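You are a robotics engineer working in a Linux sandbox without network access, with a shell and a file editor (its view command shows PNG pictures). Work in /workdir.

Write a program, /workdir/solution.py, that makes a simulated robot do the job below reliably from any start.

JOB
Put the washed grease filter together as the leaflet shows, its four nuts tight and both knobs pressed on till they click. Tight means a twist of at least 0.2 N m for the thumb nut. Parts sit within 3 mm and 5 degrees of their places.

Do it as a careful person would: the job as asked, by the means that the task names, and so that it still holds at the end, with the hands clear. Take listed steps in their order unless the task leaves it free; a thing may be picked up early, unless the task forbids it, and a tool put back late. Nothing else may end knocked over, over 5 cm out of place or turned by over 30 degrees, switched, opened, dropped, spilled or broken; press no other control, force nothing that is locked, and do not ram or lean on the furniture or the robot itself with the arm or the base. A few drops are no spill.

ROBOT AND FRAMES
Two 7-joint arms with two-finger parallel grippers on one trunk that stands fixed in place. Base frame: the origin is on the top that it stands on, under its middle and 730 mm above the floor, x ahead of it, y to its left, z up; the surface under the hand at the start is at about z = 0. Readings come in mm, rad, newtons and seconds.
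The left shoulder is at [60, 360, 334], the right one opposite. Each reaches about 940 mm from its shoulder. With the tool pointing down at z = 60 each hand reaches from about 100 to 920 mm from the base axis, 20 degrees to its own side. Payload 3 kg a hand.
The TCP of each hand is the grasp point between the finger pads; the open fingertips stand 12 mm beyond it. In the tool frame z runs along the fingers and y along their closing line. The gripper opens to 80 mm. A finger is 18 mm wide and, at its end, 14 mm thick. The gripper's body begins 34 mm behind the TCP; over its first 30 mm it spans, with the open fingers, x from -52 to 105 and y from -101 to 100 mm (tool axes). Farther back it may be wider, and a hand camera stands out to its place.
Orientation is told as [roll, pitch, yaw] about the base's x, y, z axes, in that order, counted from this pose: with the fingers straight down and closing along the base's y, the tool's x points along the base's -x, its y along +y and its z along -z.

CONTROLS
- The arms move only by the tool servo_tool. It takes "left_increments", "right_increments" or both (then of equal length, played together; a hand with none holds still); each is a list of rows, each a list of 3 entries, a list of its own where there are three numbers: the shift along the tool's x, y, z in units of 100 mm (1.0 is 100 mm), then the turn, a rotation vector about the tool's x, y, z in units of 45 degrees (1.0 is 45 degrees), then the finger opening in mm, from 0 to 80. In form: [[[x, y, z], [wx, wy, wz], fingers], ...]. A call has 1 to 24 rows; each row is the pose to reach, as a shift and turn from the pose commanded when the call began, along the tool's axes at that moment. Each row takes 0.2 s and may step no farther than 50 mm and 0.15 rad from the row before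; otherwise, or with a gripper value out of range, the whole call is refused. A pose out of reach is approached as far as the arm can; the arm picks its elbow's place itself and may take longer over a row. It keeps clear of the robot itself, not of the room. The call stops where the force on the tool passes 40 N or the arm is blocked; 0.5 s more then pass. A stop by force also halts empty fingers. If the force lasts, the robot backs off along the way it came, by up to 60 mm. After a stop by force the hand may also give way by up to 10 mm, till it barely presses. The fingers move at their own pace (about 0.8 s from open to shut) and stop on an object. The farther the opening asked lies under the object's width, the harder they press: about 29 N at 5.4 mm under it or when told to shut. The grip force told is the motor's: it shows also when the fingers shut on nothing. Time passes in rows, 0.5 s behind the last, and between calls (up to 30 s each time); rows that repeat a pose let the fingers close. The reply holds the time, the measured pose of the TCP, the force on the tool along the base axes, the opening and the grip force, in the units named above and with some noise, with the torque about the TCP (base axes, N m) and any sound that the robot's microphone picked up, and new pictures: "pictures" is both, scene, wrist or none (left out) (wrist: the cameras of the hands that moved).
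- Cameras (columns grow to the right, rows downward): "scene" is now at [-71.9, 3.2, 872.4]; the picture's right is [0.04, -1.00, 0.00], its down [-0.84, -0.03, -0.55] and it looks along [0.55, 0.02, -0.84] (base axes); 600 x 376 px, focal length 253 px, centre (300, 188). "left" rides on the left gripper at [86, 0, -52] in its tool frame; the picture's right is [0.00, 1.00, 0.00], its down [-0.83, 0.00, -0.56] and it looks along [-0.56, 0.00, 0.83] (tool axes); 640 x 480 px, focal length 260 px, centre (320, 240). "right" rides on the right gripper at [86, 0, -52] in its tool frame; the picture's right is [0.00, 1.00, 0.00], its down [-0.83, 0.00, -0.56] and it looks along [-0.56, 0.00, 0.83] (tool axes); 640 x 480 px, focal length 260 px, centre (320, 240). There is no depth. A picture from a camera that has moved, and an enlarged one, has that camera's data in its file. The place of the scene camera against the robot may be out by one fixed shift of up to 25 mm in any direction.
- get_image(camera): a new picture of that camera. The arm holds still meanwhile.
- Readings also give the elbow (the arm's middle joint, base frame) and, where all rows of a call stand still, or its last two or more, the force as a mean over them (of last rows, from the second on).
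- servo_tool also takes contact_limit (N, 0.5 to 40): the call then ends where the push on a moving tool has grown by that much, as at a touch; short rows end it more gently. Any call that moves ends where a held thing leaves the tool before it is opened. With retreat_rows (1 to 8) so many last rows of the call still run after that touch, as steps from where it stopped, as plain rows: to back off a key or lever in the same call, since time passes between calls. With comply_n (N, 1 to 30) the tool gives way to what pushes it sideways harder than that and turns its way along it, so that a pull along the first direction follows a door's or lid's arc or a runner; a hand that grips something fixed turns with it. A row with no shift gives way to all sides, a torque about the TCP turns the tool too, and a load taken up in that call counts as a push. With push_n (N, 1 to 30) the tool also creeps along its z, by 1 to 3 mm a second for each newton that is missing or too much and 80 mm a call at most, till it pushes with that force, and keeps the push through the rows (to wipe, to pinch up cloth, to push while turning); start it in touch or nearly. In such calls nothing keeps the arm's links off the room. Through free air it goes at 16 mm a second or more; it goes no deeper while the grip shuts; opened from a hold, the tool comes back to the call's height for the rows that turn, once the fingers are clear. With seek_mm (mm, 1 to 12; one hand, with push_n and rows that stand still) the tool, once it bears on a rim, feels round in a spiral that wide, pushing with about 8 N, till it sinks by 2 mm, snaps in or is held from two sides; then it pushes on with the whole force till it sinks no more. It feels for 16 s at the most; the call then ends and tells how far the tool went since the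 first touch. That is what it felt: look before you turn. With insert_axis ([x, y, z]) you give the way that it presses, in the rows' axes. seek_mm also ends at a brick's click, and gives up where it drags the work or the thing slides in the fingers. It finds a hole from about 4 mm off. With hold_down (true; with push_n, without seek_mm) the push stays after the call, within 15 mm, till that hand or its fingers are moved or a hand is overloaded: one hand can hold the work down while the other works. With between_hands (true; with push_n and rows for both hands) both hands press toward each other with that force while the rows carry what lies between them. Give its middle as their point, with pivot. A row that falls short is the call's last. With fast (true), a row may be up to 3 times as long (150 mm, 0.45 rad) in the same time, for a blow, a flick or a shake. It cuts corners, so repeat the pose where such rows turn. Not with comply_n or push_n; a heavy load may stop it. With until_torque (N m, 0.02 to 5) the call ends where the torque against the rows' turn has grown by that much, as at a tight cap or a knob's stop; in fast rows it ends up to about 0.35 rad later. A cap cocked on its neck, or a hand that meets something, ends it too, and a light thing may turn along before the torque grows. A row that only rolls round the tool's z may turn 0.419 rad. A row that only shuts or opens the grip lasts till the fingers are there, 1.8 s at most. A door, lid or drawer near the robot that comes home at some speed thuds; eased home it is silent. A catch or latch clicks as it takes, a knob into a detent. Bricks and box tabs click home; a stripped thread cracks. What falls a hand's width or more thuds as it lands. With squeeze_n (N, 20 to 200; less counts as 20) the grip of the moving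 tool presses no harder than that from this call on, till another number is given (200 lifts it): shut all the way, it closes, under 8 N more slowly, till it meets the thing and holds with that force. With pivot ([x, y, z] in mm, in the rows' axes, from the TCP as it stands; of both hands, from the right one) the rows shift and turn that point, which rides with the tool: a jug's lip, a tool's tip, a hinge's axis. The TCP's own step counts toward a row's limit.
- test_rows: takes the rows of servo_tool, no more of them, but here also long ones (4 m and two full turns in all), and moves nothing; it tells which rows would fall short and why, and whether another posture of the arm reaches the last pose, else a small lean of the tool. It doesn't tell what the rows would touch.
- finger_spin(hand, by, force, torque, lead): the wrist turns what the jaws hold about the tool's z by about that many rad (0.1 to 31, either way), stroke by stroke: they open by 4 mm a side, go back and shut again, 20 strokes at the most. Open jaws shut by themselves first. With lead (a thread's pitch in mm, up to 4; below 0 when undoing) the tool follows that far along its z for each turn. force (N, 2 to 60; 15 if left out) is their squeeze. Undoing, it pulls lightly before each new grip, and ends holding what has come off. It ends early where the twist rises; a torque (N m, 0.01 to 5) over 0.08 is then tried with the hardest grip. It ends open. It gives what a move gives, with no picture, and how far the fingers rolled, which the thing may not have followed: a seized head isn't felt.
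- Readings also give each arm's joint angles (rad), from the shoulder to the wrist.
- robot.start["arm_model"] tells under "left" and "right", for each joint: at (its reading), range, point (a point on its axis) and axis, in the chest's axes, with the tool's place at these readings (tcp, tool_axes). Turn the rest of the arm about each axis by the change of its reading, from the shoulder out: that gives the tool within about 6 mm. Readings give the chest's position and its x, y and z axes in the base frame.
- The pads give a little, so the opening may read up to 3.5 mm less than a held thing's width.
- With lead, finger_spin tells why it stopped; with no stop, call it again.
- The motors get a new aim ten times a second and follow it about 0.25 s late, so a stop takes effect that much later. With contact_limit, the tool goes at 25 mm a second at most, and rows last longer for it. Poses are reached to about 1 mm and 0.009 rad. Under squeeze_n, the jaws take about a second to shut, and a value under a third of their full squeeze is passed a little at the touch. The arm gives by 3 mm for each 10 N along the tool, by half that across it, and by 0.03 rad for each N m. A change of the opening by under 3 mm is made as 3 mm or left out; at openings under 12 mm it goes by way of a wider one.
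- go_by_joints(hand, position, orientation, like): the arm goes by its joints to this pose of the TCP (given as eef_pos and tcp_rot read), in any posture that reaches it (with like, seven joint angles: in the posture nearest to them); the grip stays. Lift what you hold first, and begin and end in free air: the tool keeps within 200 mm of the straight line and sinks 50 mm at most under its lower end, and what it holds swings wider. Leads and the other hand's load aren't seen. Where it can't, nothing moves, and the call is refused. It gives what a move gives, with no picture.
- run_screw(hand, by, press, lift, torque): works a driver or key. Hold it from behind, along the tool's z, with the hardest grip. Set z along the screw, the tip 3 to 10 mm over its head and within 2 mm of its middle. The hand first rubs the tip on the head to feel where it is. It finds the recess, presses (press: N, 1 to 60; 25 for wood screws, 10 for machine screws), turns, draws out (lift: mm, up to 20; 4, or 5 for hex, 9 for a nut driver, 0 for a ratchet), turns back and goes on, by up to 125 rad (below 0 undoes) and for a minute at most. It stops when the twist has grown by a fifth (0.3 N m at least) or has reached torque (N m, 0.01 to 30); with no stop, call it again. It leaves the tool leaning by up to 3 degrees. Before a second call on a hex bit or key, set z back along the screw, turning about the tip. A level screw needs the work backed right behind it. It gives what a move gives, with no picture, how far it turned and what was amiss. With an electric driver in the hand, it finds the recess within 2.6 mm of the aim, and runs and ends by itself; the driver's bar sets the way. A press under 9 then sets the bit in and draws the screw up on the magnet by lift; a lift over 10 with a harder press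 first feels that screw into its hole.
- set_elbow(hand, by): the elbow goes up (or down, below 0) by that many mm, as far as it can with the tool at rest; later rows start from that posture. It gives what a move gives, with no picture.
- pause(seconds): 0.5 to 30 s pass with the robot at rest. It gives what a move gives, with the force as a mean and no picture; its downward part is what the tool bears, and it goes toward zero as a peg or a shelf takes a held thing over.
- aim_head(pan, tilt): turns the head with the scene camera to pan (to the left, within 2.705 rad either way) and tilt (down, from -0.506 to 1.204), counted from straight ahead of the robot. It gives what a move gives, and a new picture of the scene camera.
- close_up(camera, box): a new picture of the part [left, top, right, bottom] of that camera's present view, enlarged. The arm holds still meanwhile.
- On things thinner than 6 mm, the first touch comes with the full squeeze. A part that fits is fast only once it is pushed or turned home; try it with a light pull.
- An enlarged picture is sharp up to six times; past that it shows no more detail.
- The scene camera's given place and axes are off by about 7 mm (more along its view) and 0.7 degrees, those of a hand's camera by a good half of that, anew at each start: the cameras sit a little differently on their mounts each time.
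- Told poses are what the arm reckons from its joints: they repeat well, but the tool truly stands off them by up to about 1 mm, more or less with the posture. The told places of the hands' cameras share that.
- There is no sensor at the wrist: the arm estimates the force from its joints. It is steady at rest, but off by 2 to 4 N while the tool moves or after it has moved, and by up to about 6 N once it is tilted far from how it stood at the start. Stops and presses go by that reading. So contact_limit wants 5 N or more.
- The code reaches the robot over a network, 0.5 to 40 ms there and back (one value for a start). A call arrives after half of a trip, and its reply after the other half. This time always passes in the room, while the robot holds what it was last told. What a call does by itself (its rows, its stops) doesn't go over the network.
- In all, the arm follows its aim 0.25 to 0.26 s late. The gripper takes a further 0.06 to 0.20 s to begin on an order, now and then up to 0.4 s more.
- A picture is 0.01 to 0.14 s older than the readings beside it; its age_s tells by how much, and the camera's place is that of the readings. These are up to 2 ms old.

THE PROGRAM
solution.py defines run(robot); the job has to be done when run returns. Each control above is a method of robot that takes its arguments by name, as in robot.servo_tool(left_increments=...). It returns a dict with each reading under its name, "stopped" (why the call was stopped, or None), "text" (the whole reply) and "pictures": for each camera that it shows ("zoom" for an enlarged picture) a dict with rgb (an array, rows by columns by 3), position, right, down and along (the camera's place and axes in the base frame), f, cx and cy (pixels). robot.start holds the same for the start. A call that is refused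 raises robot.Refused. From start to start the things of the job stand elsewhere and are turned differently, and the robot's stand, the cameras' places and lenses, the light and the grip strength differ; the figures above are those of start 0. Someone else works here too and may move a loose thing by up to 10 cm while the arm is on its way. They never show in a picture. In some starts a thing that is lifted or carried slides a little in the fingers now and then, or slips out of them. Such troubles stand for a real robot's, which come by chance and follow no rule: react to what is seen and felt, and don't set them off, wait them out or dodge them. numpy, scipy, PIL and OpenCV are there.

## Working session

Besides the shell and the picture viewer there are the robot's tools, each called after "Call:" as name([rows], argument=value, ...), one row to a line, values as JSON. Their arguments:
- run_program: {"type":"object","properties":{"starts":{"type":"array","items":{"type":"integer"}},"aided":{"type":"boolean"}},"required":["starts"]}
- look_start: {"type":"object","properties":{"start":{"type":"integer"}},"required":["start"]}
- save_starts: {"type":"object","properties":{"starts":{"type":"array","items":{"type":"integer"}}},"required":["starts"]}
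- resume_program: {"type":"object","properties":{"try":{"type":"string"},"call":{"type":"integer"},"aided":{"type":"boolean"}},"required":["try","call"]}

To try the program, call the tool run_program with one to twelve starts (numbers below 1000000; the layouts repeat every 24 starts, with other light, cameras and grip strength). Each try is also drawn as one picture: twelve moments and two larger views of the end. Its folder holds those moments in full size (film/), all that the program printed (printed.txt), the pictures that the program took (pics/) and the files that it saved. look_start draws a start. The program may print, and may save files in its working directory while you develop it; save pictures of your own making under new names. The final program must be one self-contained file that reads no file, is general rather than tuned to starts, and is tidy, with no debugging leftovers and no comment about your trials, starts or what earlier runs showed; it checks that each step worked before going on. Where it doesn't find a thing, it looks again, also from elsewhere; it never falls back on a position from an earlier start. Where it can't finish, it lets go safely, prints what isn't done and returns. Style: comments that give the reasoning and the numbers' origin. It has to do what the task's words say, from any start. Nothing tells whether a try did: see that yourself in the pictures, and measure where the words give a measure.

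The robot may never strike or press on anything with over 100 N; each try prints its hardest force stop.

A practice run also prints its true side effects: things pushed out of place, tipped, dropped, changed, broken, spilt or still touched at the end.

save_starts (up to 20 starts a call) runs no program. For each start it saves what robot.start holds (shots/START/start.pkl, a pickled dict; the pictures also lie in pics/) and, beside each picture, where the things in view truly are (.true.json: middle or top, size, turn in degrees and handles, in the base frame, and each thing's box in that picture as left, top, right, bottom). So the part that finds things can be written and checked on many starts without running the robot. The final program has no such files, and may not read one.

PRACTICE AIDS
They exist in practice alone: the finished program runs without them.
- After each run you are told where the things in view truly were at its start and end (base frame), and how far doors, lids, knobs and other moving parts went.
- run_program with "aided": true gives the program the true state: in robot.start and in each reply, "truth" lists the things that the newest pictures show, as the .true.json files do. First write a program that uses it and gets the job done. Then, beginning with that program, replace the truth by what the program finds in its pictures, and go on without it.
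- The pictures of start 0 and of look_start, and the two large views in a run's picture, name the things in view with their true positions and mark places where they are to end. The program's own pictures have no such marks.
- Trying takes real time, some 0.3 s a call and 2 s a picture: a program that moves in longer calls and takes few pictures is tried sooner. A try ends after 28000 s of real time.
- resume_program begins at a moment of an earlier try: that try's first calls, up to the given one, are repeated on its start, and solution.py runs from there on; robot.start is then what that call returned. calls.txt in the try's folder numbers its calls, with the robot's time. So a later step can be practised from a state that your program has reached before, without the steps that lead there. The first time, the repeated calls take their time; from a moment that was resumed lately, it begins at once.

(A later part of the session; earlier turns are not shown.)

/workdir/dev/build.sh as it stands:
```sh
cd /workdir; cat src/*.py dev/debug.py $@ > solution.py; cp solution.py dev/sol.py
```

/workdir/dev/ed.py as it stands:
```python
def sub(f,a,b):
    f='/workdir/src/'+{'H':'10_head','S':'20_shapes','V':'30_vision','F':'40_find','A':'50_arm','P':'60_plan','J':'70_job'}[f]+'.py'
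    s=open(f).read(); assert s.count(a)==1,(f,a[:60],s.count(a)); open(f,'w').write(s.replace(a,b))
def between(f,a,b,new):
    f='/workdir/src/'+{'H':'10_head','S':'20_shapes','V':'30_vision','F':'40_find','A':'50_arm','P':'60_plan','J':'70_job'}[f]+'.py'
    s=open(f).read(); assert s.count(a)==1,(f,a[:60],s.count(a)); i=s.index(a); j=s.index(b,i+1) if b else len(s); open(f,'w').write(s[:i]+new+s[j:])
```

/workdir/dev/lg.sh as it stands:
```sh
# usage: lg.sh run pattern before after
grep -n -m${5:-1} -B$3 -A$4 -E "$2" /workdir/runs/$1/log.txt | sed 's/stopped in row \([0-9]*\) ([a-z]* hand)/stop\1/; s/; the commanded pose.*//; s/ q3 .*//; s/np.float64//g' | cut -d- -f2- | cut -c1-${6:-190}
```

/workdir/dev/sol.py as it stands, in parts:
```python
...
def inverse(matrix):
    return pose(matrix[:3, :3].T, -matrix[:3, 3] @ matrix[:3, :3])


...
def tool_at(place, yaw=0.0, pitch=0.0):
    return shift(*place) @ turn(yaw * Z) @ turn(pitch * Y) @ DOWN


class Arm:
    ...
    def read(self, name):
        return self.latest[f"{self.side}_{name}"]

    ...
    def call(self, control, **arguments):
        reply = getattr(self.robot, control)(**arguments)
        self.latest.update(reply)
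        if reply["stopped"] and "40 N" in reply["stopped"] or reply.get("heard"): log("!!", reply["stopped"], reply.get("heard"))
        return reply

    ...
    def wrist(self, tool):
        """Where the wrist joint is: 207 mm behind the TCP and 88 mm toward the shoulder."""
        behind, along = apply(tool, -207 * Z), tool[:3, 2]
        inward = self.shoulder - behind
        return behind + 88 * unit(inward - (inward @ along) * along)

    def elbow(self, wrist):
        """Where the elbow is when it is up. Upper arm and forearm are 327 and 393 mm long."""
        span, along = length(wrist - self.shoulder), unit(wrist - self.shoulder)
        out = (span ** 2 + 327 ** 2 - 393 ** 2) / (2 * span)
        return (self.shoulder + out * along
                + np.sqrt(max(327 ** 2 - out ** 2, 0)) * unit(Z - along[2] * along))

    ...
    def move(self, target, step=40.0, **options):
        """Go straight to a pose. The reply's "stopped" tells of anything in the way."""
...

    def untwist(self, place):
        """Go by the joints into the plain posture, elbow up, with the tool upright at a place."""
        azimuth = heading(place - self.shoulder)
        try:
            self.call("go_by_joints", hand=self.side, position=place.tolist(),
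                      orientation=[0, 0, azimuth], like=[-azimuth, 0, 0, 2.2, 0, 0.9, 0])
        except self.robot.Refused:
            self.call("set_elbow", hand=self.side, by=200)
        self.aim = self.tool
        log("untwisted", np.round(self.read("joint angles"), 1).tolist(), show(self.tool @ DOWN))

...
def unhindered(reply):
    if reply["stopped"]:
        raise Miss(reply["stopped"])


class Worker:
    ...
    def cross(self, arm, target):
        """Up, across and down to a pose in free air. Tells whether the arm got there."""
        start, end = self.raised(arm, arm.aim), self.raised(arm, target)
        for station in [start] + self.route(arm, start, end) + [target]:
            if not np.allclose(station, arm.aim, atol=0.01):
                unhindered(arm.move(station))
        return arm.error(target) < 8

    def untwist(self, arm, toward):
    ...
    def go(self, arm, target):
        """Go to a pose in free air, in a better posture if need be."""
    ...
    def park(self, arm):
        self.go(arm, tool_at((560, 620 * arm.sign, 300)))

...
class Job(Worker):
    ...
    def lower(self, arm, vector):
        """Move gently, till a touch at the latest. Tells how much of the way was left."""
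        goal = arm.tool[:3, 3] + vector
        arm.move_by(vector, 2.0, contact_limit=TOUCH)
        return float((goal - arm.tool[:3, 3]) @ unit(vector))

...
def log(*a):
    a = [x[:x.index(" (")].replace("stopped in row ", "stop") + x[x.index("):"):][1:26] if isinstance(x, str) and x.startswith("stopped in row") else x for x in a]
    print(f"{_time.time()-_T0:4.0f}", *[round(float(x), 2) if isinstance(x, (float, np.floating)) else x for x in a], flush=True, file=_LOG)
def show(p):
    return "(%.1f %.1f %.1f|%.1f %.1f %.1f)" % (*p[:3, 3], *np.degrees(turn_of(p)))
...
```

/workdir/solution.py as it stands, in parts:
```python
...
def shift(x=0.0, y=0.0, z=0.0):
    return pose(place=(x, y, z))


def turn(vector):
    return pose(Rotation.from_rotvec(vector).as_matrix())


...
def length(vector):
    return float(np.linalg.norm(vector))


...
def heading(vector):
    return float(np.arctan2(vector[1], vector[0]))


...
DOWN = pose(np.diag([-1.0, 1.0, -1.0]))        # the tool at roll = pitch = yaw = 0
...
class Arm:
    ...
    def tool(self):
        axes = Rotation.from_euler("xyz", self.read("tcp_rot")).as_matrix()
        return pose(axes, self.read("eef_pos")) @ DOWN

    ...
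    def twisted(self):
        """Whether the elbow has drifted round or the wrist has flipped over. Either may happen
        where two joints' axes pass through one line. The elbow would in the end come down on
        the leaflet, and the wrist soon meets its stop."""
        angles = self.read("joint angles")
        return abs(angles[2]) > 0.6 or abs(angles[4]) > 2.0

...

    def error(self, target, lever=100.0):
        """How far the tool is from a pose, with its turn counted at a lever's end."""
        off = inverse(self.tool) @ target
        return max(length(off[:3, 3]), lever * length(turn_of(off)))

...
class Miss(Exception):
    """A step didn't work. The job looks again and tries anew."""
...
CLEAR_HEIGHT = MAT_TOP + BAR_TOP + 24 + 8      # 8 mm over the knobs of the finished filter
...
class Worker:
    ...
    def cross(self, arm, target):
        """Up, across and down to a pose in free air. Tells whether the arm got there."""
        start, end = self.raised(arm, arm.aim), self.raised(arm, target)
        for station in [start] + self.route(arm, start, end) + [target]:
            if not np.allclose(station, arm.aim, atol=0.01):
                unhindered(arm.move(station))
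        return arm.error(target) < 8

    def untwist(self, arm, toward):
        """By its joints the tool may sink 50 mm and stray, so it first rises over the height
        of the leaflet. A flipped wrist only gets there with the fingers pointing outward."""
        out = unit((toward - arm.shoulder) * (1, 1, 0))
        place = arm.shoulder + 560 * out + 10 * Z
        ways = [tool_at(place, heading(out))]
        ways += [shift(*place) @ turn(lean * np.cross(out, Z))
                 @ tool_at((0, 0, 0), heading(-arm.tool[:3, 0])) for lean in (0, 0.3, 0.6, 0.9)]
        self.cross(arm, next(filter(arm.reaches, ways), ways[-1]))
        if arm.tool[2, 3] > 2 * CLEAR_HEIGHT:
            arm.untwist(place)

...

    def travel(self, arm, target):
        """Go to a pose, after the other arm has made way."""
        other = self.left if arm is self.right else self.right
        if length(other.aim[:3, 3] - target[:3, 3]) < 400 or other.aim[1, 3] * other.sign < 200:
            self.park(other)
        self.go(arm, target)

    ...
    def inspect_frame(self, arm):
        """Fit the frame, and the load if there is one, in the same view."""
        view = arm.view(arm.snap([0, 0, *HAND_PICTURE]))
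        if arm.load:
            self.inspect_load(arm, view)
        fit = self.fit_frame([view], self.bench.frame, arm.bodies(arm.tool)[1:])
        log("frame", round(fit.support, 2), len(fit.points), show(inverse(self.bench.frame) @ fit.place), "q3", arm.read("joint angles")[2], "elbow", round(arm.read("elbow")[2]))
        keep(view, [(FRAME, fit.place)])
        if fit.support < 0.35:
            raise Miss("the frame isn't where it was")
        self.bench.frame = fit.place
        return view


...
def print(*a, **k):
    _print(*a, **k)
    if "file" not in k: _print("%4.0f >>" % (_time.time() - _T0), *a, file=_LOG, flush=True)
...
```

View /workdir/runs/027_start8/film.png

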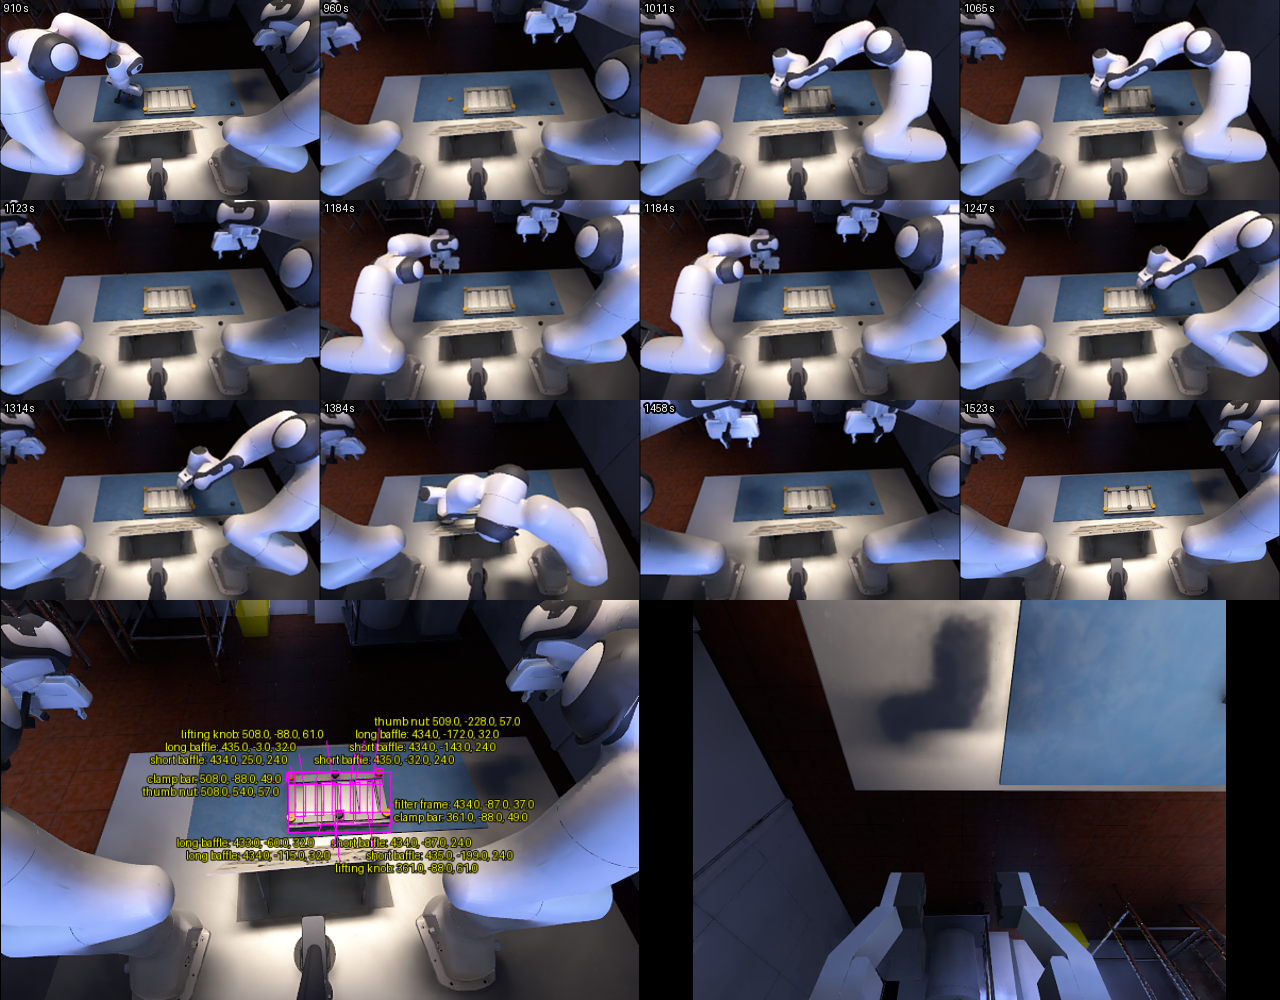

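```bash
cd /workdir && PYTHONPATH=dev python3 - <<'E'
from ed import *
sub('A','''    def untwist(self, place):''','''    def lift_elbow(self):
        """Each sideways move swings the elbow a little, and so lower. Bring it back up."""
        sag = self.elbow(self.wrist(self.tool))[2] - self.read("elbow")[2]
        if sag > 10:
            q = self.read("joint angles")
            r = self.call("set_elbow", hand=self.side, by=float(sag))
            log("elbow", self.side, sag, np.round(q[:3], 1), np.round(self.read("joint angles")[:3], 1), self.elbow(self.wrist(self.tool))[2] - self.read("elbow")[2], show(inverse(self.aim) @ self.tool), r["stopped"])

    def untwist(self, place):''')
sub('J','''                unhindered(arm.move(station))
        return''','''                unhindered(arm.move(station))
                arm.lift_elbow()
        return''')
E
cat > dev/r7.py <<'E'
def run(robot):
    job = Job(robot); rng = np.random.default_rng(1)
    job.park(job.right); a = job.left
    for p in [(560,620,300),(420,-88,150),(380,420,130),(500,-120,130),(340,300,130),(420,100,130),(650,400,130),(420,-88,150),(640,-90,130),(350,480,130),(450,-100,130),(560,620,300),(430,-60,150),(360,330,130),(450,-100,130)]:
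        t = robot.start["time_s"]
        job.go(a, tool_at(p, rng.uniform(-1.5, 0.5)))
        log(p, np.round(a.read("joint angles"), 1), a.read("elbow"), round(a.elbow(a.wrist(a.tool))[2]), a.latest["time_s"])
E
sh dev/build.sh dev/r7.py
```

```text
(no output)
```

Call:
run_program(starts=[1])

```text
start 1: the program ran to its end; ended at 67 s after 28 calls; force stops 0; side effects: none; picture: runs/028_start1/film.png
truly, at the start (base frame, mm): filter frame middle [437.0, 18.0, 37.0], turned 90.0 degrees; short baffle middle [622.0, -429.0, 16.0], turned 3.0 degrees; short baffle middle [590.0, -212.0, 16.0], turned 135.0 degrees; short baffle middle [498.0, -240.0, 16.0], turned -180.0 degrees; short baffle middle [432.0, -240.0, 16.0], turned -180.0 degrees; short baffle middle [351.0, -277.0, 16.0], turned 174.0 degrees; long baffle middle [595.0, 290.0, 16.0], turned -180.0 degrees; long baffle middle [525.0, 290.0, 16.0], turned -180.0 degrees; long baffle middle [455.0, 290.0, 16.0], turned -180.0 degrees; long baffle middle [385.0, 289.0, 16.0], turned -180.0 degrees; clamp bar middle [632.0, 19.0, 18.0], turned 90.0 degrees; clamp bar middle [576.0, 18.0, 18.0], turned 90.0 degrees; lifting knob middle [461.0, -349.0, 20.0], turned -44.0 degrees; lifting knob middle [427.0, -419.0, 20.0], turned -34.0 degrees; thumb nut middle [395.0, 466.0, 16.0], turned 117.0 degrees; thumb nut middle [659.0, 286.0, 16.0], turned -155.0 degrees
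truly, at the end (base frame, mm): filter frame middle [437.0, 18.0, 37.0], turned 90.0 degrees; short baffle middle [622.0, -429.0, 16.0], turned 3.0 degrees; short baffle middle [590.0, -212.0, 16.0], turned 135.0 degrees; short baffle middle [498.0, -240.0, 16.0], turned -180.0 degrees; short baffle middle [432.0, -240.0, 16.0], turned -180.0 degrees; short baffle middle [351.0, -277.0, 16.0], turned 174.0 degrees; long baffle middle [595.0, 290.0, 16.0], turned -180.0 degrees; long baffle middle [525.0, 290.0, 16.0], turned -180.0 degrees; long baffle middle [455.0, 290.0, 16.0], turned -180.0 degrees; long baffle middle [385.0, 289.0, 16.0], turned -180.0 degrees; clamp bar middle [632.0, 19.0, 18.0], turned 90.0 degrees; clamp bar middle [576.0, 18.0, 18.0], turned 90.0 degrees; lifting knob middle [461.0, -349.0, 20.0], turned -44.0 degrees; lifting knob middle [427.0, -419.0, 20.0], turned -34.0 degrees; thumb nut middle [395.0, 466.0, 16.0], turned 117.0 degrees; thumb nut middle [659.0, 286.0, 16.0], turned -155.0 degrees
```

```bash
cd /workdir && cut -c1-170 runs/028_start1/log.txt
```

```text
   4 untwisted [0.2, 0.0, -0.6, 2.0, 0.0, 1.1, -0.0] (556.8 -618.4 344.0|0.3 -0.1 -27.6)
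   8 (560, 620, 300) [-0.2  0.1 -0.3  2.1  0.   1.  -1. ] [156.8, 403.9, 643.0] 643 8.9
  11 (420, -88, 150) [ 0.5  0.4  0.4  2.1 -0.2  0.7  1.4] [206.1, 243.7, 601.8] 605 13.2
  14 (380, 420, 130) [-0.  -0.2 -0.2  3.  -0.1  0.4 -1.3] [72.2, 374.0, 660.0] 661 16.6
  16 (500, -120, 130) [ 0.6  0.6  0.2  1.8 -0.2  0.8  1.3] [242.1, 202.9, 555.0] 557 19.9
  20 elbow left 20.86 [-0.5 -0.5  0.9] [-0.5 -0.5  0.9] 20.85 (0.5 0.0 -0.1|0.1 -0.1 0.2) None
  20 (340, 300, 130) [-0.5 -0.5  0.9  3.   0.8  0.5 -1.2] [5.2, 256.0, 639.1] 660 24.3
  24 elbow left 21.97 [-1.1 -0.4  1.6] [-1.2 -0.2  1.7] 4.16 (0.4 0.3 -0.2|-0.1 0.1 -0.0) None
  27 untwisted [0.6, 0.0, 0.1, 2.0, 0.0, 1.1, 0.0] (513.7 32.4 344.2|-0.2 -0.2 -35.7)
  29 (420, 100, 130) [ 0.5  0.1  0.1  2.6 -0.   0.5 -0. ] [147.8, 299.1, 642.0] 643 33.6
  31 (650, 400, 130) [ 0.2  0.4 -0.3  2.1  0.2  0.7 -0. ] [265.0, 340.0, 588.1] 590 36.1
  33 (420, -88, 150) [ 0.8  0.3  0.1  2.1 -0.1  0.7  0.3] [184.2, 226.1, 605.1] 606 39.4
  36 (640, -90, 130) [ 0.7  0.8 -0.   1.4  0.   1.   0.2] [286.1, 183.9, 491.9] 492 41.2
  40 (350, 480, 130) [-0.1 -0.3 -0.4  3.  -0.3  0.4 -1.7] [51.1, 390.8, 659.2] 661 45.8
  43 (450, -100, 130) [ 0.6  0.5  0.2  2.  -0.2  0.7  1. ] [217.9, 220.0, 582.9] 585 50.0
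  47 (560, 620, 300) [-0.2  0.1 -0.3  2.1  0.   1.  -0.9] [157.0, 402.9, 643.1] 643 55.2
  52 (430, -60, 150) [ 0.6  0.3  0.3  2.2 -0.1  0.7  0.1] [193.1, 247.0, 609.9] 612 61.5
  54 (360, 330, 130) [ 0.1 -0.3 -0.   3.  -0.   0.4  0.2] [52.9, 363.2, 661.0] 661 64.2
  56 (450, -100, 130) [ 0.6  0.5  0.3  2.  -0.2  0.7  0.1] [224.1, 223.9, 581.2] 585 67.0
```

```bash
cd /workdir && PYTHONPATH=dev python3 - <<'E'
from ed import *
between('J','    def untwist(self, arm, toward)','    def travel','''    def untwist(self, arm):
        """By its joints the tool may sink 50 mm and stray, so it first rises over the height
        of the leaflet. A flipped wrist only gets there with the fingers pointing outward."""
        place, yaw = arm.shoulder + (560, 0, 10), heading(-arm.tool[:3, 0])
        ways = [tool_at(place)] + [shift(*place) @ turn(-lean * Y) @ tool_at((0, 0, 0), yaw)
                                   for lean in (0, 0.3, 0.6, 0.9)]
        self.cross(arm, next(filter(arm.reaches, ways), ways[-1]))
        if arm.tool[2, 3] > 2 * CLEAR_HEIGHT:
            arm.untwist(place)

    def go(self, arm, target):
        """Go to a pose in free air, in a better posture if need be."""
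        if arm.twisted and not arm.load and length(target[:3, 3] - arm.aim[:3, 3]) > 100:
            self.untwist(arm)
        if not self.cross(arm, target):
            self.untwist(arm)
            if not self.cross(arm, target):
                raise Miss("a pose was out of reach")

''')
between('A','    def untwist(self, place)','    def error','''    def untwist(self, place):
        """Go by the joints into the plain posture, with the tool straight ahead of the shoulder."""
        try:
            self.call("go_by_joints", hand=self.side, position=place.tolist(),
                      orientation=[0, 0, 0], like=[0, 0, 0, 2.0, 0, 1.1, 0])
        except self.robot.Refused:
            print(f"The {self.side} arm stays in its awkward posture.")
        self.aim = self.tool
        log("untwisted", np.round(self.read("joint angles"), 1).tolist(), show(self.tool @ DOWN))

''')
sub('A','abs(angles[2]) > 0.6','abs(angles[2]) > 0.7')
sub('J','''q3", arm.read("joint angles")[2], "elbow", round(arm.read("elbow")[2]))''','''q3", arm.read("joint angles")[2], "sag", round(arm.elbow(arm.wrist(arm.tool))[2] - arm.read("elbow")[2]))''')
E
sh dev/build.sh; python3 -c "import ast;ast.parse(open('solution.py').read())"
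```

```text
(no output)
```

Call:
run_program(starts=[3,6,7,9,10,11])

```text
start 3: the program ran to its end; ended at 1059 s after 766 calls; force stops 0; side effects: none; picture: runs/029_start3/film.png
truly, at the start (base frame, mm): filter frame middle [499.0, -154.0, 37.0], turned 90.0 degrees; short baffle middle [693.0, -411.0, 16.0], turned -180.0 degrees; short baffle middle [627.0, -411.0, 16.0], turned -180.0 degrees; short baffle middle [534.0, -573.0, 16.0], turned 1.0 degrees; short baffle middle [495.0, -412.0, 16.0], turned -180.0 degrees; short baffle middle [429.0, -413.0, 16.0], turned -180.0 degrees; long baffle middle [657.0, 119.0, 16.0], turned -180.0 degrees; long baffle middle [587.0, 119.0, 16.0], turned -180.0 degrees; long baffle middle [517.0, 118.0, 16.0], turned -180.0 degrees; long baffle middle [412.0, 127.0, 16.0], turned 173.0 degrees; clamp bar middle [694.0, -153.0, 18.0], turned 90.0 degrees; clamp bar middle [638.0, -153.0, 18.0], turned 90.0 degrees; lifting knob middle [670.0, -532.0, 20.0], turned 63.0 degrees; lifting knob middle [435.0, -575.0, 20.0], turned -126.0 degrees; thumb nut middle [707.0, 266.0, 16.0], turned -163.0 degrees; thumb nut middle [367.0, 280.0, 13.0], turned 4.0 degrees
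truly, at the end (base frame, mm): filter frame middle [499.0, -154.0, 37.0], turned 90.0 degrees; short baffle middle [497.0, -97.0, 24.0], turned -89.0 degrees; short baffle middle [499.0, -209.0, 24.0], turned -90.0 degrees; short baffle middle [498.0, -153.0, 24.0], turned 90.0 degrees; short baffle middle [500.0, -265.0, 24.0], turned -90.0 degrees; short baffle middle [498.0, -41.0, 24.0], turned 90.0 degrees; long baffle middle [499.0, -126.0, 32.0], turned 90.0 degrees; long baffle middle [498.0, -69.0, 32.0], turned -90.0 degrees; long baffle middle [500.0, -238.0, 32.0], turned -90.0 degrees; long baffle middle [499.0, -182.0, 32.0], turned -90.0 degrees; clamp bar middle [572.0, -154.0, 49.0], turned 91.0 degrees; clamp bar middle [425.0, -153.0, 49.0], turned 91.0 degrees; lifting knob middle [572.0, -154.0, 61.0], turned 153.0 degrees; lifting knob middle [425.0, -153.0, 61.0], turned 54.0 degrees; thumb nut middle [572.0, -12.0, 57.0], turned 79.0 degrees; thumb nut middle [573.0, -294.0, 57.0], turned -104.0 degrees
Trying again: stopped in row 3 (left hand): the arm was blocked (arm near the robot's body); the commanded pose is now the measured one.
While starting over: stopped in row 1 (left hand): the arm was blocked (arm near the robot's body); the commanded pose is now the measured one.
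Trying again: stopped in row 2 (left hand): the arm was blocked (arm near the robot's body); the commanded pose is now the measured one.
While starting over: stopped in row 1 (left hand): the arm was blocked (arm near the robot's body); the commanded pose is now the measured one.
Trying again: stopped in row 1 (left hand): the arm was blocked (arm near the robot's body); the commanded pose is now the measured one.
The filter is together.

start 6: the program ran to its end; ended at 943 s after 648 calls; force stops 0; side effects: none; picture: runs/029_start6/film.png
truly, at the start (base frame, mm): filter frame middle [449.0, 3.0, 37.0], turned 90.0 degrees; short baffle middle [642.0, -254.0, 16.0], turned -180.0 degrees; short baffle middle [576.0, -255.0, 16.0], turned -180.0 degrees; short baffle middle [510.0, -255.0, 16.0], turned -180.0 degrees; short baffle middle [605.0, -435.0, 16.0], turned -123.0 degrees; short baffle middle [343.0, -347.0, 16.0], turned -133.0 degrees; long baffle middle [608.0, 276.0, 16.0], turned -180.0 degrees; long baffle middle [538.0, 275.0, 16.0], turned -180.0 degrees; long baffle middle [370.0, 470.0, 15.0], turned 74.0 degrees; long baffle middle [398.0, 275.0, 16.0], turned -180.0 degrees; clamp bar middle [644.0, 4.0, 18.0], turned 90.0 degrees; clamp bar middle [588.0, 4.0, 18.0], turned 90.0 degrees; lifting knob middle [491.0, -439.0, 20.0], turned -84.0 degrees; lifting knob middle [374.0, -223.0, 20.0], turned -84.0 degrees; thumb nut middle [350.0, 377.0, 16.0], turned 5.0 degrees; thumb nut middle [483.0, 222.0, 16.0], turned 86.0 degrees
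truly, at the end (base frame, mm): filter frame middle [449.0, 4.0, 37.0], turned 90.0 degrees; short baffle middle [450.0, -52.0, 24.0], turned -89.0 degrees; short baffle middle [447.0, 116.0, 24.0], turned 90.0 degrees; short baffle middle [449.0, -108.0, 24.0], turned -89.0 degrees; short baffle middle [449.0, 4.0, 24.0], turned -89.0 degrees; short baffle middle [448.0, 60.0, 24.0], turned 90.0 degrees; long baffle middle [449.0, -24.0, 32.0], turned -90.0 degrees; long baffle middle [449.0, 88.0, 32.0], turned -89.0 degrees; long baffle middle [449.0, 31.0, 32.0], turned 90.0 degrees; long baffle middle [450.0, -81.0, 32.0], turned -90.0 degrees; clamp bar middle [522.0, 5.0, 49.0], turned 91.0 degrees; clamp bar middle [375.0, 3.0, 49.0], turned 91.0 degrees; lifting knob middle [522.0, 5.0, 61.0], turned 7.0 degrees; lifting knob middle [375.0, 3.0, 61.0], turned 96.0 degrees; thumb nut middle [376.0, -138.0, 57.0], turned -100.0 degrees; thumb nut middle [374.0, 144.0, 57.0], turned 58.0 degrees
The filter is together.

start 7: the program ran to its end; ended at 1960 s after 1181 calls; force stops 12, the hardest at 47 N; side effects: none; picture: runs/029_start7/film.png
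truly, at the start (base frame, mm): filter frame middle [445.0, 22.0, 37.0], turned 90.0 degrees; short baffle middle [637.0, -235.0, 16.0], turned -180.0 degrees; short baffle middle [571.0, -235.0, 16.0], turned -180.0 degrees; short baffle middle [505.0, -236.0, 16.0], turned -180.0 degrees; short baffle middle [595.0, -441.0, 15.0], turned 105.0 degrees; short baffle middle [364.0, -272.0, 16.0], turned -178.0 degrees; long baffle middle [605.0, 295.0, 16.0], turned -180.0 degrees; long baffle middle [535.0, 295.0, 16.0], turned -180.0 degrees; long baffle middle [656.0, 477.0, 16.0], turned -175.0 degrees; long baffle middle [339.0, 478.0, 16.0], turned -133.0 degrees; clamp bar middle [640.0, 23.0, 18.0], turned 90.0 degrees; clamp bar middle [584.0, 23.0, 18.0], turned 90.0 degrees; lifting knob middle [636.0, -341.0, 20.0], turned -107.0 degrees; lifting knob middle [415.0, -381.0, 20.0], turned -150.0 degrees; thumb nut middle [663.0, 311.0, 16.0], turned 47.0 degrees; thumb nut middle [487.0, 349.0, 16.0], turned 24.0 degrees
truly, at the end (base frame, mm): filter frame middle [444.0, 23.0, 37.0], turned 90.0 degrees; short baffle middle [444.0, 79.0, 24.0], turned -90.0 degrees; short baffle middle [443.0, 135.0, 24.0], turned 90.0 degrees; short baffle middle [443.0, -89.0, 24.0], turned 90.0 degrees; short baffle middle [444.0, 23.0, 24.0], turned -90.0 degrees; short baffle middle [444.0, -33.0, 24.0], turned -90.0 degrees; long baffle middle [444.0, 107.0, 32.0], turned -90.0 degrees; long baffle middle [444.0, -61.0, 32.0], turned -90.0 degrees; long baffle middle [444.0, -5.0, 32.0], turned -90.0 degrees; long baffle middle [443.0, 50.0, 32.0], turned -90.0 degrees; clamp bar middle [517.0, 24.0, 49.0], turned 90.0 degrees; clamp bar middle [369.0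, 24.0, 49.0], turned 90.0 degrees; lifting knob middle [645.0, -12.0, 20.0], turned -12.0 degrees; lifting knob middle [369.0, 24.0, 61.0], turned -58.0 degrees; thumb nut middle [517.0, 164.0, 57.0], turned -76.0 degrees; thumb nut middle [369.0, 164.0, 57.0], turned -112.0 degrees
Trying again: the fingers didn't close on the short baffle.
Trying again: the knob doesn't sit in its place.
Trying again: stopped in row 1 (right hand): the force on the tool passed its limit at 42 N (the readings are from after the stop); the commanded pose is now the measured one.
Trying again: stopped in row 1 (left hand): the force on the tool passed its limit at 40 N (the readings are from after the stop); the commanded pose is now the measured one.
Trying again: stopped in row 1 (left hand): the force on the tool passed its limit at 41 N (the readings are from after the stop); the commanded pose is now the measured one.
Trying again: stopped in row 1 (left hand): the force on the tool passed its limit at 40 N (the readings are from after the stop); the commanded pose is now the measured one.
Trying again: stopped in row 1 (left hand): the force on the tool passed its limit at 47 N (the readings are from after the stop); the commanded pose is now the measured one.
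Trying again: stopped in row 1 (left hand): the force on the tool passed its limit at 40 N (the readings are from after the stop); the commanded pose is now the measured one.
Trying again: stopped in row 1 (left hand): the force on the tool passed its limit at 40 N (the readings are from after the stop); the commanded pose is now the measured one.
Trying again: stopped in row 1 (left hand): the force on the tool passed its limit at 40 N (the readings are from after the stop); the commanded pose is now the measured one.
Trying again: stopped in row 1 (left hand): the force on the tool passed its limit at 45 N (the readings are from after the stop); the commanded pose is now the measured one.
Trying again: stopped in row 1 (left hand): the force on the tool passed its limit at 40 N (the readings are from after the stop); the commanded pose is now the measured one.
Trying again: stopped in row 1 (left hand): the force on the tool passed its limit at 40 N (the readings are from after the stop); the commanded pose is now the measured one.
Giving up: a knob doesn't get to its place.
Not done: knob, knob.

start 9: the program ran to its end; ended at 1106 s after 715 calls; force stops 0; side effects: none; picture: runs/029_start9/film.png
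truly, at the start (base frame, mm): filter frame middle [449.0, 40.0, 37.0], turned 90.0 degrees; short baffle middle [640.0, -219.0, 16.0], turned 180.0 degrees; short baffle middle [574.0, -219.0, 16.0], turned 180.0 degrees; short baffle middle [508.0, -219.0, 16.0], turned 180.0 degrees; short baffle middle [378.0, -210.0, 16.0], turned 32.0 degrees; short baffle middle [380.0, -365.0, 16.0], turned 169.0 degrees; long baffle middle [610.0, 311.0, 16.0], turned 180.0 degrees; long baffle middle [540.0, 311.0, 16.0], turned 180.0 degrees; long baffle middle [376.0, 348.0, 16.0], turned 100.0 degrees; long baffle middle [344.0, 479.0, 12.0], turned 3.0 degrees; clamp bar middle [644.0, 39.0, 18.0], turned 90.0 degrees; clamp bar middle [589.0, 48.0, 18.0], turned 92.0 degrees; lifting knob middle [625.0, -359.0, 20.0], turned 101.0 degrees; lifting knob middle [495.0, -408.0, 20.0], turned 5.0 degrees; thumb nut middle [669.0, 230.0, 16.0], turned -27.0 degrees; thumb nut middle [428.0, 437.0, 16.0], turned -138.0 degrees
truly, at the end (base frame, mm): filter frame middle [447.0, 41.0, 37.0], turned 90.0 degrees; short baffle middle [447.0, 96.0, 24.0], turned -90.0 degrees; short baffle middle [448.0, -15.0, 24.0], turned -90.0 degrees; short baffle middle [448.0, 153.0, 24.0], turned 90.0 degrees; short baffle middle [447.0, -71.0, 24.0], turned 90.0 degrees; short baffle middle [447.0, 40.0, 24.0], turned -90.0 degrees; long baffle middle [448.0, 13.0, 32.0], turned -91.0 degrees; long baffle middle [447.0, -43.0, 32.0], turned -90.0 degrees; long baffle middle [448.0, 125.0, 32.0], turned -90.0 degrees; long baffle middle [448.0, 69.0, 32.0], turned 90.0 degrees; clamp bar middle [521.0, 40.0, 49.0], turned 90.0 degrees; clamp bar middle [373.0, 40.0, 49.0],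 turned 90.0 degrees; lifting knob middle [373.0, 40.0, 61.0], turned -169.0 degrees; lifting knob middle [521.0, 40.0, 61.0], turned 96.0 degrees; thumb nut middle [373.0, -100.0, 57.0], turned -175.0 degrees; thumb nut middle [522.0, 181.0, 57.0], turned 108.0 degrees
Trying again: a long baffle doesn't lie as it was thought to.
Trying again: the long baffle has slid too far in the fingers.
Trying again: stopped in row 2 (right hand): the held thing left the tool; the commanded pose is now the measured one.
The filter is together.

start 10: the program ran to its end; ended at 1142 s after 775 calls; force stops 0; side effects: none; picture: runs/029_start10/film.png
truly, at the start (base frame, mm): filter frame middle [431.0, 13.0, 37.0], turned 90.0 degrees; short baffle middle [623.0, -245.0, 16.0], turned 180.0 degrees; short baffle middle [557.0, -245.0, 16.0], turned 180.0 degrees; short baffle middle [583.0, -351.0, 16.0], turned -89.0 degrees; short baffle middle [361.0, -358.0, 16.0], turned -88.0 degrees; short baffle middle [386.0, -440.0, 16.0], turned -98.0 degrees; long baffle middle [592.0, 285.0, 16.0], turned 180.0 degrees; long baffle middle [516.0, 327.0, 16.0], turned 176.0 degrees; long baffle middle [452.0, 285.0, 16.0], turned 180.0 degrees; long baffle middle [382.0, 285.0, 16.0], turned 180.0 degrees; clamp bar middle [626.0, 13.0, 18.0], turned 90.0 degrees; clamp bar middle [570.0, 13.0, 18.0], turned 90.0 degrees; lifting knob middle [520.0, -504.0, 12.0], turned -135.0 degrees; lifting knob middle [613.0, -408.0, 20.0], turned -77.0 degrees; thumb nut middle [681.0, 232.0, 13.0], turned 92.0 degrees; thumb nut middle [652.0, 429.0, 16.0], turned -22.0 degrees
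truly, at the end (base frame, mm): filter frame middle [430.0, 14.0, 37.0], turned 90.0 degrees; short baffle middle [430.0, 126.0, 24.0], turned 90.0 degrees; short baffle middle [431.0, -98.0, 24.0], turned -90.0 degrees; short baffle middle [430.0, 70.0, 24.0], turned 90.0 degrees; short baffle middle [431.0, -42.0, 24.0], turned 90.0 degrees; short baffle middle [431.0, 13.0, 24.0], turned 90.0 degrees; long baffle middle [430.0, -15.0, 32.0], turned -90.0 degrees; long baffle middle [430.0, 41.0, 32.0], turned -90.0 degrees; long baffle middle [430.0, -70.0, 32.0], turned -90.0 degrees; long baffle middle [430.0, 97.0, 32.0], turned -90.0 degrees; clamp bar middle [504.0, 14.0, 49.0], turned 90.0 degrees; clamp bar middle [356.0, 14.0, 49.0], turned 90.0 degrees; lifting knob middle [504.0, 14.0, 61.0], turned 180.0 degrees; lifting knob middle [356.0, 14.0, 61.0], turned 13.0 degrees; thumb nut middle [504.0, -127.0, 57.0], turned 62.0 degrees; thumb nut middle [504.0, 155.0, 57.0], turned -175.0 degrees
Trying again: stopped in row 2 (left hand): the held thing left the tool; the commanded pose is now the measured one.
The filter is together.

start 11: the program ran to its end; ended at 1040 s after 710 calls; force stops 0; side effects: none; picture: runs/029_start11/film.png
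truly, at the start (base frame, mm): filter frame middle [446.0, 13.0, 37.0], turned 91.0 degrees; short baffle middle [649.0, -285.0, 16.0], turned -7.0 degrees; short baffle middle [583.0, -330.0, 16.0], turned 2.0 degrees; short baffle middle [510.0, -244.0, 16.0], turned -179.0 degrees; short baffle middle [444.0, -245.0, 16.0], turned -179.0 degrees; short baffle middle [332.0, -315.0, 16.0], turned -50.0 degrees; long baffle middle [602.0, 288.0, 16.0], turned -179.0 degrees; long baffle middle [333.0, 304.0, 12.0], turned -175.0 degrees; long baffle middle [521.0, 312.0, 16.0], turned 169.0 degrees; long baffle middle [374.0, 476.0, 12.0], turned -88.0 degrees; clamp bar middle [641.0, 16.0, 18.0], turned 91.0 degrees; clamp bar middle [585.0, 15.0, 18.0], turned 91.0 degrees; lifting knob middle [655.0, -392.0, 20.0], turned 64.0 degrees; lifting knob middle [620.0, -442.0, 20.0], turned -24.0 degrees; thumb nut middle [411.0, 384.0, 16.0], turned -22.0 degrees; thumb nut middle [653.0, 316.0, 16.0], turned -77.0 degrees
truly, at the end (base frame, mm): filter frame middle [445.0, 14.0, 37.0], turned 91.0 degrees; short baffle middle [445.0, 70.0, 24.0], turned 91.0 degrees; short baffle middle [444.0, 14.0, 24.0], turned 91.0 degrees; short baffle middle [442.0, 126.0, 24.0], turned 91.0 degrees; short baffle middle [446.0, -98.0, 24.0], turned -89.0 degrees; short baffle middle [447.0, -42.0, 24.0], turned 91.0 degrees; long baffle middle [446.0, -15.0, 32.0], turned -89.0 degrees; long baffle middle [444.0, 97.0, 32.0], turned -89.0 degrees; long baffle middle [447.0, -71.0, 32.0], turned -89.0 degrees; long baffle middle [445.0, 41.0, 32.0], turned 91.0 degrees; clamp bar middle [519.0, 16.0, 49.0], turned 91.0 degrees; clamp bar middle [371.0, 13.0, 49.0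], turned 91.0 degrees; lifting knob middle [371.0, 13.0, 61.0], turned 154.0 degrees; lifting knob middle [519.0, 16.0, 61.0], turned 67.0 degrees; thumb nut middle [374.0, -129.0, 57.0], turned -137.0 degrees; thumb nut middle [516.0, 156.0, 57.0], turned 128.0 degrees
Trying again: no way to take a long baffle.
Trying again: the long baffle doesn't sit in its place.
Trying again: stopped in row 5 (left hand): the held thing left the tool; the commanded pose is now the measured one.
The filter is together.
```

```bash
cd /workdir; echo == 7; grep -v stroke runs/029_start7/log.txt | sed -n '/inspect knob/,$p' | head -60 | cut -c1-170; sh dev/lg.sh 029_start7 "didn't close" 5 4; echo == 3; sh dev/lg.sh 029_start3 "blocked" 8 22
```

```text
== 7
k147 k148 1715 inspect knob 0.87 (415.6 -380.4 8.0|0.3 -0.1 0.5) was (414.2 -381.2 7.8|-0.2 -0.0 -0.1)
k149 1716 pick right True (0.0 0.0 20.5|0.0 0.0 0.0) 41.0
1718 inspect knob 0.84 (415.4 -380.4 7.9|-0.0 0.0 0.5) was (415.6 -380.5 8.0|-0.0 0.0 0.5)
k150 1724 shut 25.9 32.9 (0.5 0.3 -0.1|-0.2 0.2 0.1)
1735 load 0.72 (-1.6 -0.3 0.2|0.3 0.0 -0.0) in hand (-1.6 -0.4 20.7| gap 25.9
k151 1735 frame 0.51 74 (-1.7 -0.3 0.9|0.1 0.1 -0.2) q3 0.31 sag 2
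k152 1739 load 0.74 (0.1 0.1 -0.2|0.1 -0.0 -0.0) in hand (-1.5 -0.3 20.5| gap 25.9
k153 1742 lowered [0.2, 0.3, 2.6] (0.2 0.5 9.3|0.1 -0.1 0.2)
1760 push 8 {'seek_mm': 3} stop5: it sank and bears again None [-0.7, 4.5, -8.6]
1760 over True (4.6 0.6 0.8|-0.1 0.0 0.2)
1765 !! None snap
1765 push 30.0 {'comply_n': 3} None snap None
1773 confirm knob 0.26 (3.3 0.2 1.0|0.1 0.5 -0.0) frame 0.6
k154 k155 1773 >> Trying again: the knob doesn't sit in its place.
1819 fallen [(0.37, 29, '(390.8 126.8 39.2|-73.2 -0.8 0.6)'), (0.57, 27, '(283.1 40.4 22.6|0.8 -75.5 0.7)'), (0.56, 17, '(498.4 -93.0 7.0|0.2 61.2 -0.1)')]
k156 k157 k158 1887 parts k0.6(635 -340)
1909 parts k0.6(635 -340) k0.3(684 -323)
1937 inspect knob 0.86 (636.1 -340.7 8.1|0.2 -0.0 -0.1) was (635.7 -340.7 7.9|0.6 -0.7 -0.1)
k159 1939 pick right True (0.0 0.0 20.5|0.0 0.0 0.0) 41.0
1941 inspect knob 0.87 (635.9 -341.1 7.8|-0.1 -0.0 -0.1) was (636.1 -340.7 8.1|0.0 -0.0 -0.1)
k160 1947 shut 25.7 33.4 (0.2 -0.5 -0.2|-0.2 -0.2 0.0)
1960 load 0.66 (-1.5 -0.1 0.3|0.2 0.4 -0.0) in hand (-1.3 -0.1 20.8| gap 25.7
k161 1960 frame 0.42 75 (-1.2 -0.3 0.6|-0.1 0.0 -0.2) q3 0.45 sag 4
k162 1965 load 0.67 (0.0 -0.2 -1.8|-1.0 1.1 0.0) in hand (-0.9 0.0 19.0|- gap 25.7
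k163 1978 lowered [0.7, 1.4, 3.3] (0.4 -0.7 17.5|-0.4 -0.2 -0.1)
2039 push 8 {'seek_mm': 3} None None [-2.7, -0.1, 0.0]
2039 over False (0.4 1.9 17.3|-0.6 -0.0 -1.2)
2044 load 0.68 (0.3 0.3 -6.6|-0.6 0.7 0.0) in hand (-0.3 0.5 12.4|- gap 25.7
k164 2051 >> Trying again: stopped in row 1 (right hand): the force on the tool passed its limit at 42 N (the readings are from after the stop); the commanded pose is now
2053 aside (646.8 -12.9 21.5|0.0 0.0 0.0) part (647.1 -12.4 9.1|1.3 2.2 -0.0)
2110 parts k0.8(646 -13)
2132 parts k0.8(646 -13) k0.3(680 -324)
2160 inspect knob 0.88 (646.1 -13.2 8.2|0.1 -0.2 0.0) was (646.4 -12.9 7.8|1.2 -0.8 0.4)
k165 2162 pick left True (0.0 0.0 20.5|0.0 0.0 0.0) 41.0
2164 inspect knob 0.85 (646.3 -14.0 8.7|-0.2 0.1 0.0) was (646.0 -13.2 8.2|0.0 -0.0 0.0)
k166 2173 shut 25.7 32.7 (-0.1 1.4 -0.2|0.1 -0.0 -0.1)
2189 elbow left 16.86 [-0.2  0.4  1. ] [0.1 0.2 0.7] 5.32 (-1.6 -0.4 0.3|-0.2 0.1 -0.2) None
2191 load 0.74 (0.2 -0.2 1.2|0.1 0.3 -0.0) in hand (0.3 -0.3 21.7|0 gap 25.6
k167 2191 frame 0.61 64 (-0.5 -0.0 1.1|-0.1 -0.1 -0.3) q3 0.66 sag 5
k168 2196 !! stop1: the force on the tool p None
2196 >> Trying again: stopped in row 1 (left hand): the force on the tool passed its limit at 40 N (the readings are from after the stop); the commanded pose is now the m
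2216 aside (646.8 22.1 30.3|-2.6 -4.5 -60.0) part (647.4 20.6 8.7|-2.5 -4.2 -60.0)
2278 parts k0.8(648 21)
2303 parts k0.8(648 21) k0.3(682 -326)
2327 inspect knob 0.89 (648.0 20.6 8.3|0.1 -0.3 -0.0) was (648.4 21.7 7.7|0.9 -0.8 -0.3)
k169 2329 pick left True (0.0 0.0 20.5|0.0 0.0 0.0) 41.0
2332 inspect knob 0.86 (647.7 21.1 8.3|0.1 -0.2 -0.0) was (647.9 20.6 8.3|0.0 -0.0 -0.0)
k170 2337 shut 25.7 32.9 (0.4 -0.3 0.3|-0.1 0.2 0.2)
2349 elbow left 13.06 [-0.2  0.3  0.9] [0.1 0.3 0.7] 6.05 (0.3 0.5 -0.2|-0.1 0.0 -0.2) None
2351 load 0.77 (-1.1 -0.5 0.1|0.0 -0.1 0.0) in hand (-1.1 -0.5 20.6| gap 25.7
k171 2351 frame 0.61 63 (1.2 -0.4 -1.0|-0.2 -0.3 -0.2) q3 0.7 sag 6
k172 2355 load 0.76 (-0.2 0.1 -1.9|-0.4 -0.5 -0.0) in hand (-1.5 -0.2 18.7| gap 25.6
k173 2358 >> Trying again: stopped in row 1 (left hand): the force on the tool passed its limit at 41 N (the readings are from after the stop); the commanded pose is now 
2371 aside (646.8 -12.9 27.4|-7.9 0.0 179.8) part (646.9 -12.8 8.6|-7.0 0.7 179.8)
2375 elbow left 10.45 [0.2 0.8 0.4] [0.4 0.7 0.2] 3.84 (-0.1 -0.5 0.4|-0.1 -0.0 0.1) None
2426 parts k0.8(646 -12)
2446 parts k0.8(646 -12) k0.2(690 -332)
2468 inspect knob 0.87 (647.1 -13.8 8.5|0.1 -0.4 -0.1) was (646.9 -12.3 7.8|1.3 -0.8 0.5)
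k174 2470 pick left True (0.0 0.0 20.5|0.0 0.0 0.0) 41.0
2472 inspect knob 0.86 (646.3 -13.4 8.6|0.0 -0.1 -0.1) was (647.0 -13.8 8.5|0.0 -0.0 -0.1)
 170 confirm short baffle 0.6 (-0.0 0.2 0.5|-0.1 -0.4 0.1) frame 0.64
k13 k14  177 inspect short baffle 0.78 (571.2 -234.0 7.4|1.0 0.5 89.9) was (571.6 -236.5 8.5|-0.8 -1.0 90.0)
k15  179 pick right True (0.0 -17.0 17.0|0.0 0.0 0.0) 16.0
 181 inspect short baffle 0.75 (569.1 -233.3 8.3|0.0 -0.7 89.8) was (571.2 -234.0 7.4|1.0 0.5 89.9)
k16  185 shut 0.0 24.3 (0.4 0.5 0.5|0.1 0.2 0.6)
24: 185 >> Trying again: the fingers didn't close on the short baffle.
 230 fallen [(0.61, 221, '(512.1 -218.5 7.8|0.7 0.1 87.1)'), (0.61, 221, '(512.1 -218.5 7.8|0.7 0.1 87.1)'), (0.61, 221, '(512.1 -218.5 7.8|0.7 0.1 87.1)')]
k17 k18 k19  256 inspect short baffle 0.77 (512.0 -217.6 7.3|1.0 -0.2 86.9) was (512.1 -218.5 7.8|0.7 0.1 87.1)
k20  258 pick right True (0.0 -17.0 17.0|0.0 0.0 0.0) 16.0
 260 inspect short baffle 0.77 (511.7 -217.5 7.3|2.3 0.8 87.1) was (512.0 -217.6 7.3|1.0 -0.2 86.9)
== 3
1263 stroke 6.62 True 25.1 [0.6, -3.1, -1.5] [571.1 -12.1  68.2] None
1273 stroke 6.68 True 24.6 [-1.4, -3.7, 2.0] [570.9 -12.3  68. ] stop3: the torque grew by the 
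1281 stroke 6.75 True 24.8 [0.7, -3.6, -1.0] [571.4 -12.   67.9] stop4: the torque grew by the 
1287 confirm thumb nut 0.67 (1.4 0.6 0.5|0.8 -0.3 -0.0) frame 0.8
k125 k126 1292 inspect thumb nut 0.67 (375.5 279.5 12.4|0.1 -89.1 0.1) was (373.9 281.5 12.3|2.7 -89.9 2.7)
k127 1299 pick left False (2.9 0.0 11.1|-0.0 79.1 0.0) 39.0
1302 inspect thumb nut 0.69 (374.2 279.3 12.7|-0.7 -88.5 -0.8) was (375.5 279.5 12.4|0.1 -89.1 0.1)
k128 1308 shut 24.6 33.4 (-0.5 0.7 0.0|-0.2 -0.0 0.1)
204:1311 >> Trying again: stop3: the arm was blocked (arm near the robot's body)
1329 >> While starting over: stop1: the arm was blocked (arm near the robot's body)
1344 parts k0.7(669 -532) k0.7(433 -575)
1353 >> Trying again: stop2: the arm was blocked (arm near the robot's body)
1354 >> While starting over: stop1: the arm was blocked (arm near the robot's body)
1366 parts k0.7(669 -532) k0.7(433 -575)
1373 >> Trying again: stop1: the arm was blocked (arm near the robot's body)
1402 parts k0.7(669 -532) k0.7(433 -576) t0.2(741 222)
1412 parts k0.7(669 -532) k0.7(433 -576) t0.4(363 280)
1446 untwisted [0.3, 0.0, -0.3, 2.0, 0.0, 1.1, -0.0] (620.0 359.6 343.9|0.1 -0.1 0.2)
1450 inspect thumb nut 0.67 (375.1 278.1 12.5|-4.2 -89.3 -4.3) was (373.8 280.0 12.2|-1.5 -89.4 -1.5)
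k129 1464 pick left False (2.9 0.0 11.1|-0.0 79.4 0.0) 39.0
1467 inspect thumb nut 0.68 (374.5 277.9 13.0|-5.2 -88.5 -5.4) was (375.1 278.1 12.5|-4.2 -89.3 -4.3)
k130 1476 shut 24.6 32.9 (1.2 0.1 -0.7|0.1 -0.1 -0.1)
1482 load 0.91 (1.5 0.0 -1.5|0.1 -2.4 0.3) in hand (-9.0 -0.1 3.0|0 gap 24.6
k131 1484 aside (487.6 126.5 24.1|51.8 29.9 -111.0) part (485.8 123.5 15.3|-33.4 -18.8 -116.5)
1521 inspect thumb nut 0.71 (485.2 124.3 8.6|4.2 -1.1 1.2) was (486.1 123.0 16.0|-33.3 -18.5 -116.6)
k132 1525 pick left False (0.0 -0.0 13.5|-0.0 0.0 43.8) 39.0
1528 inspect thumb nut 0.79 (484.9 122.6 9.4|2.1 -0.7 2.8) was (485.0 123.6 8.6|0.0 -0.0 1.2)
k133 1537 shut 25.3 32.8 (-0.1 -0.1 0.7|0.1 -0.3 -0.1)
1539 load 0.83 (0.9 0.4 -1.1|-0.2 0.8 0.0) in hand (1.1 0.4 12.4|0. gap 25.3
k134 1540 aside (452.7 91.4 21.5|0.0 0.0 30.0) part (451.6 91.2 9.1|-0.3 0.7 -13.8)
1559 elbow right 12.48 [0.3 0.5 0.6] [0.5 0.5 0.4] 4.5 (-1.0 -0.5 1.0|0.1 0.2 0.4) None
```

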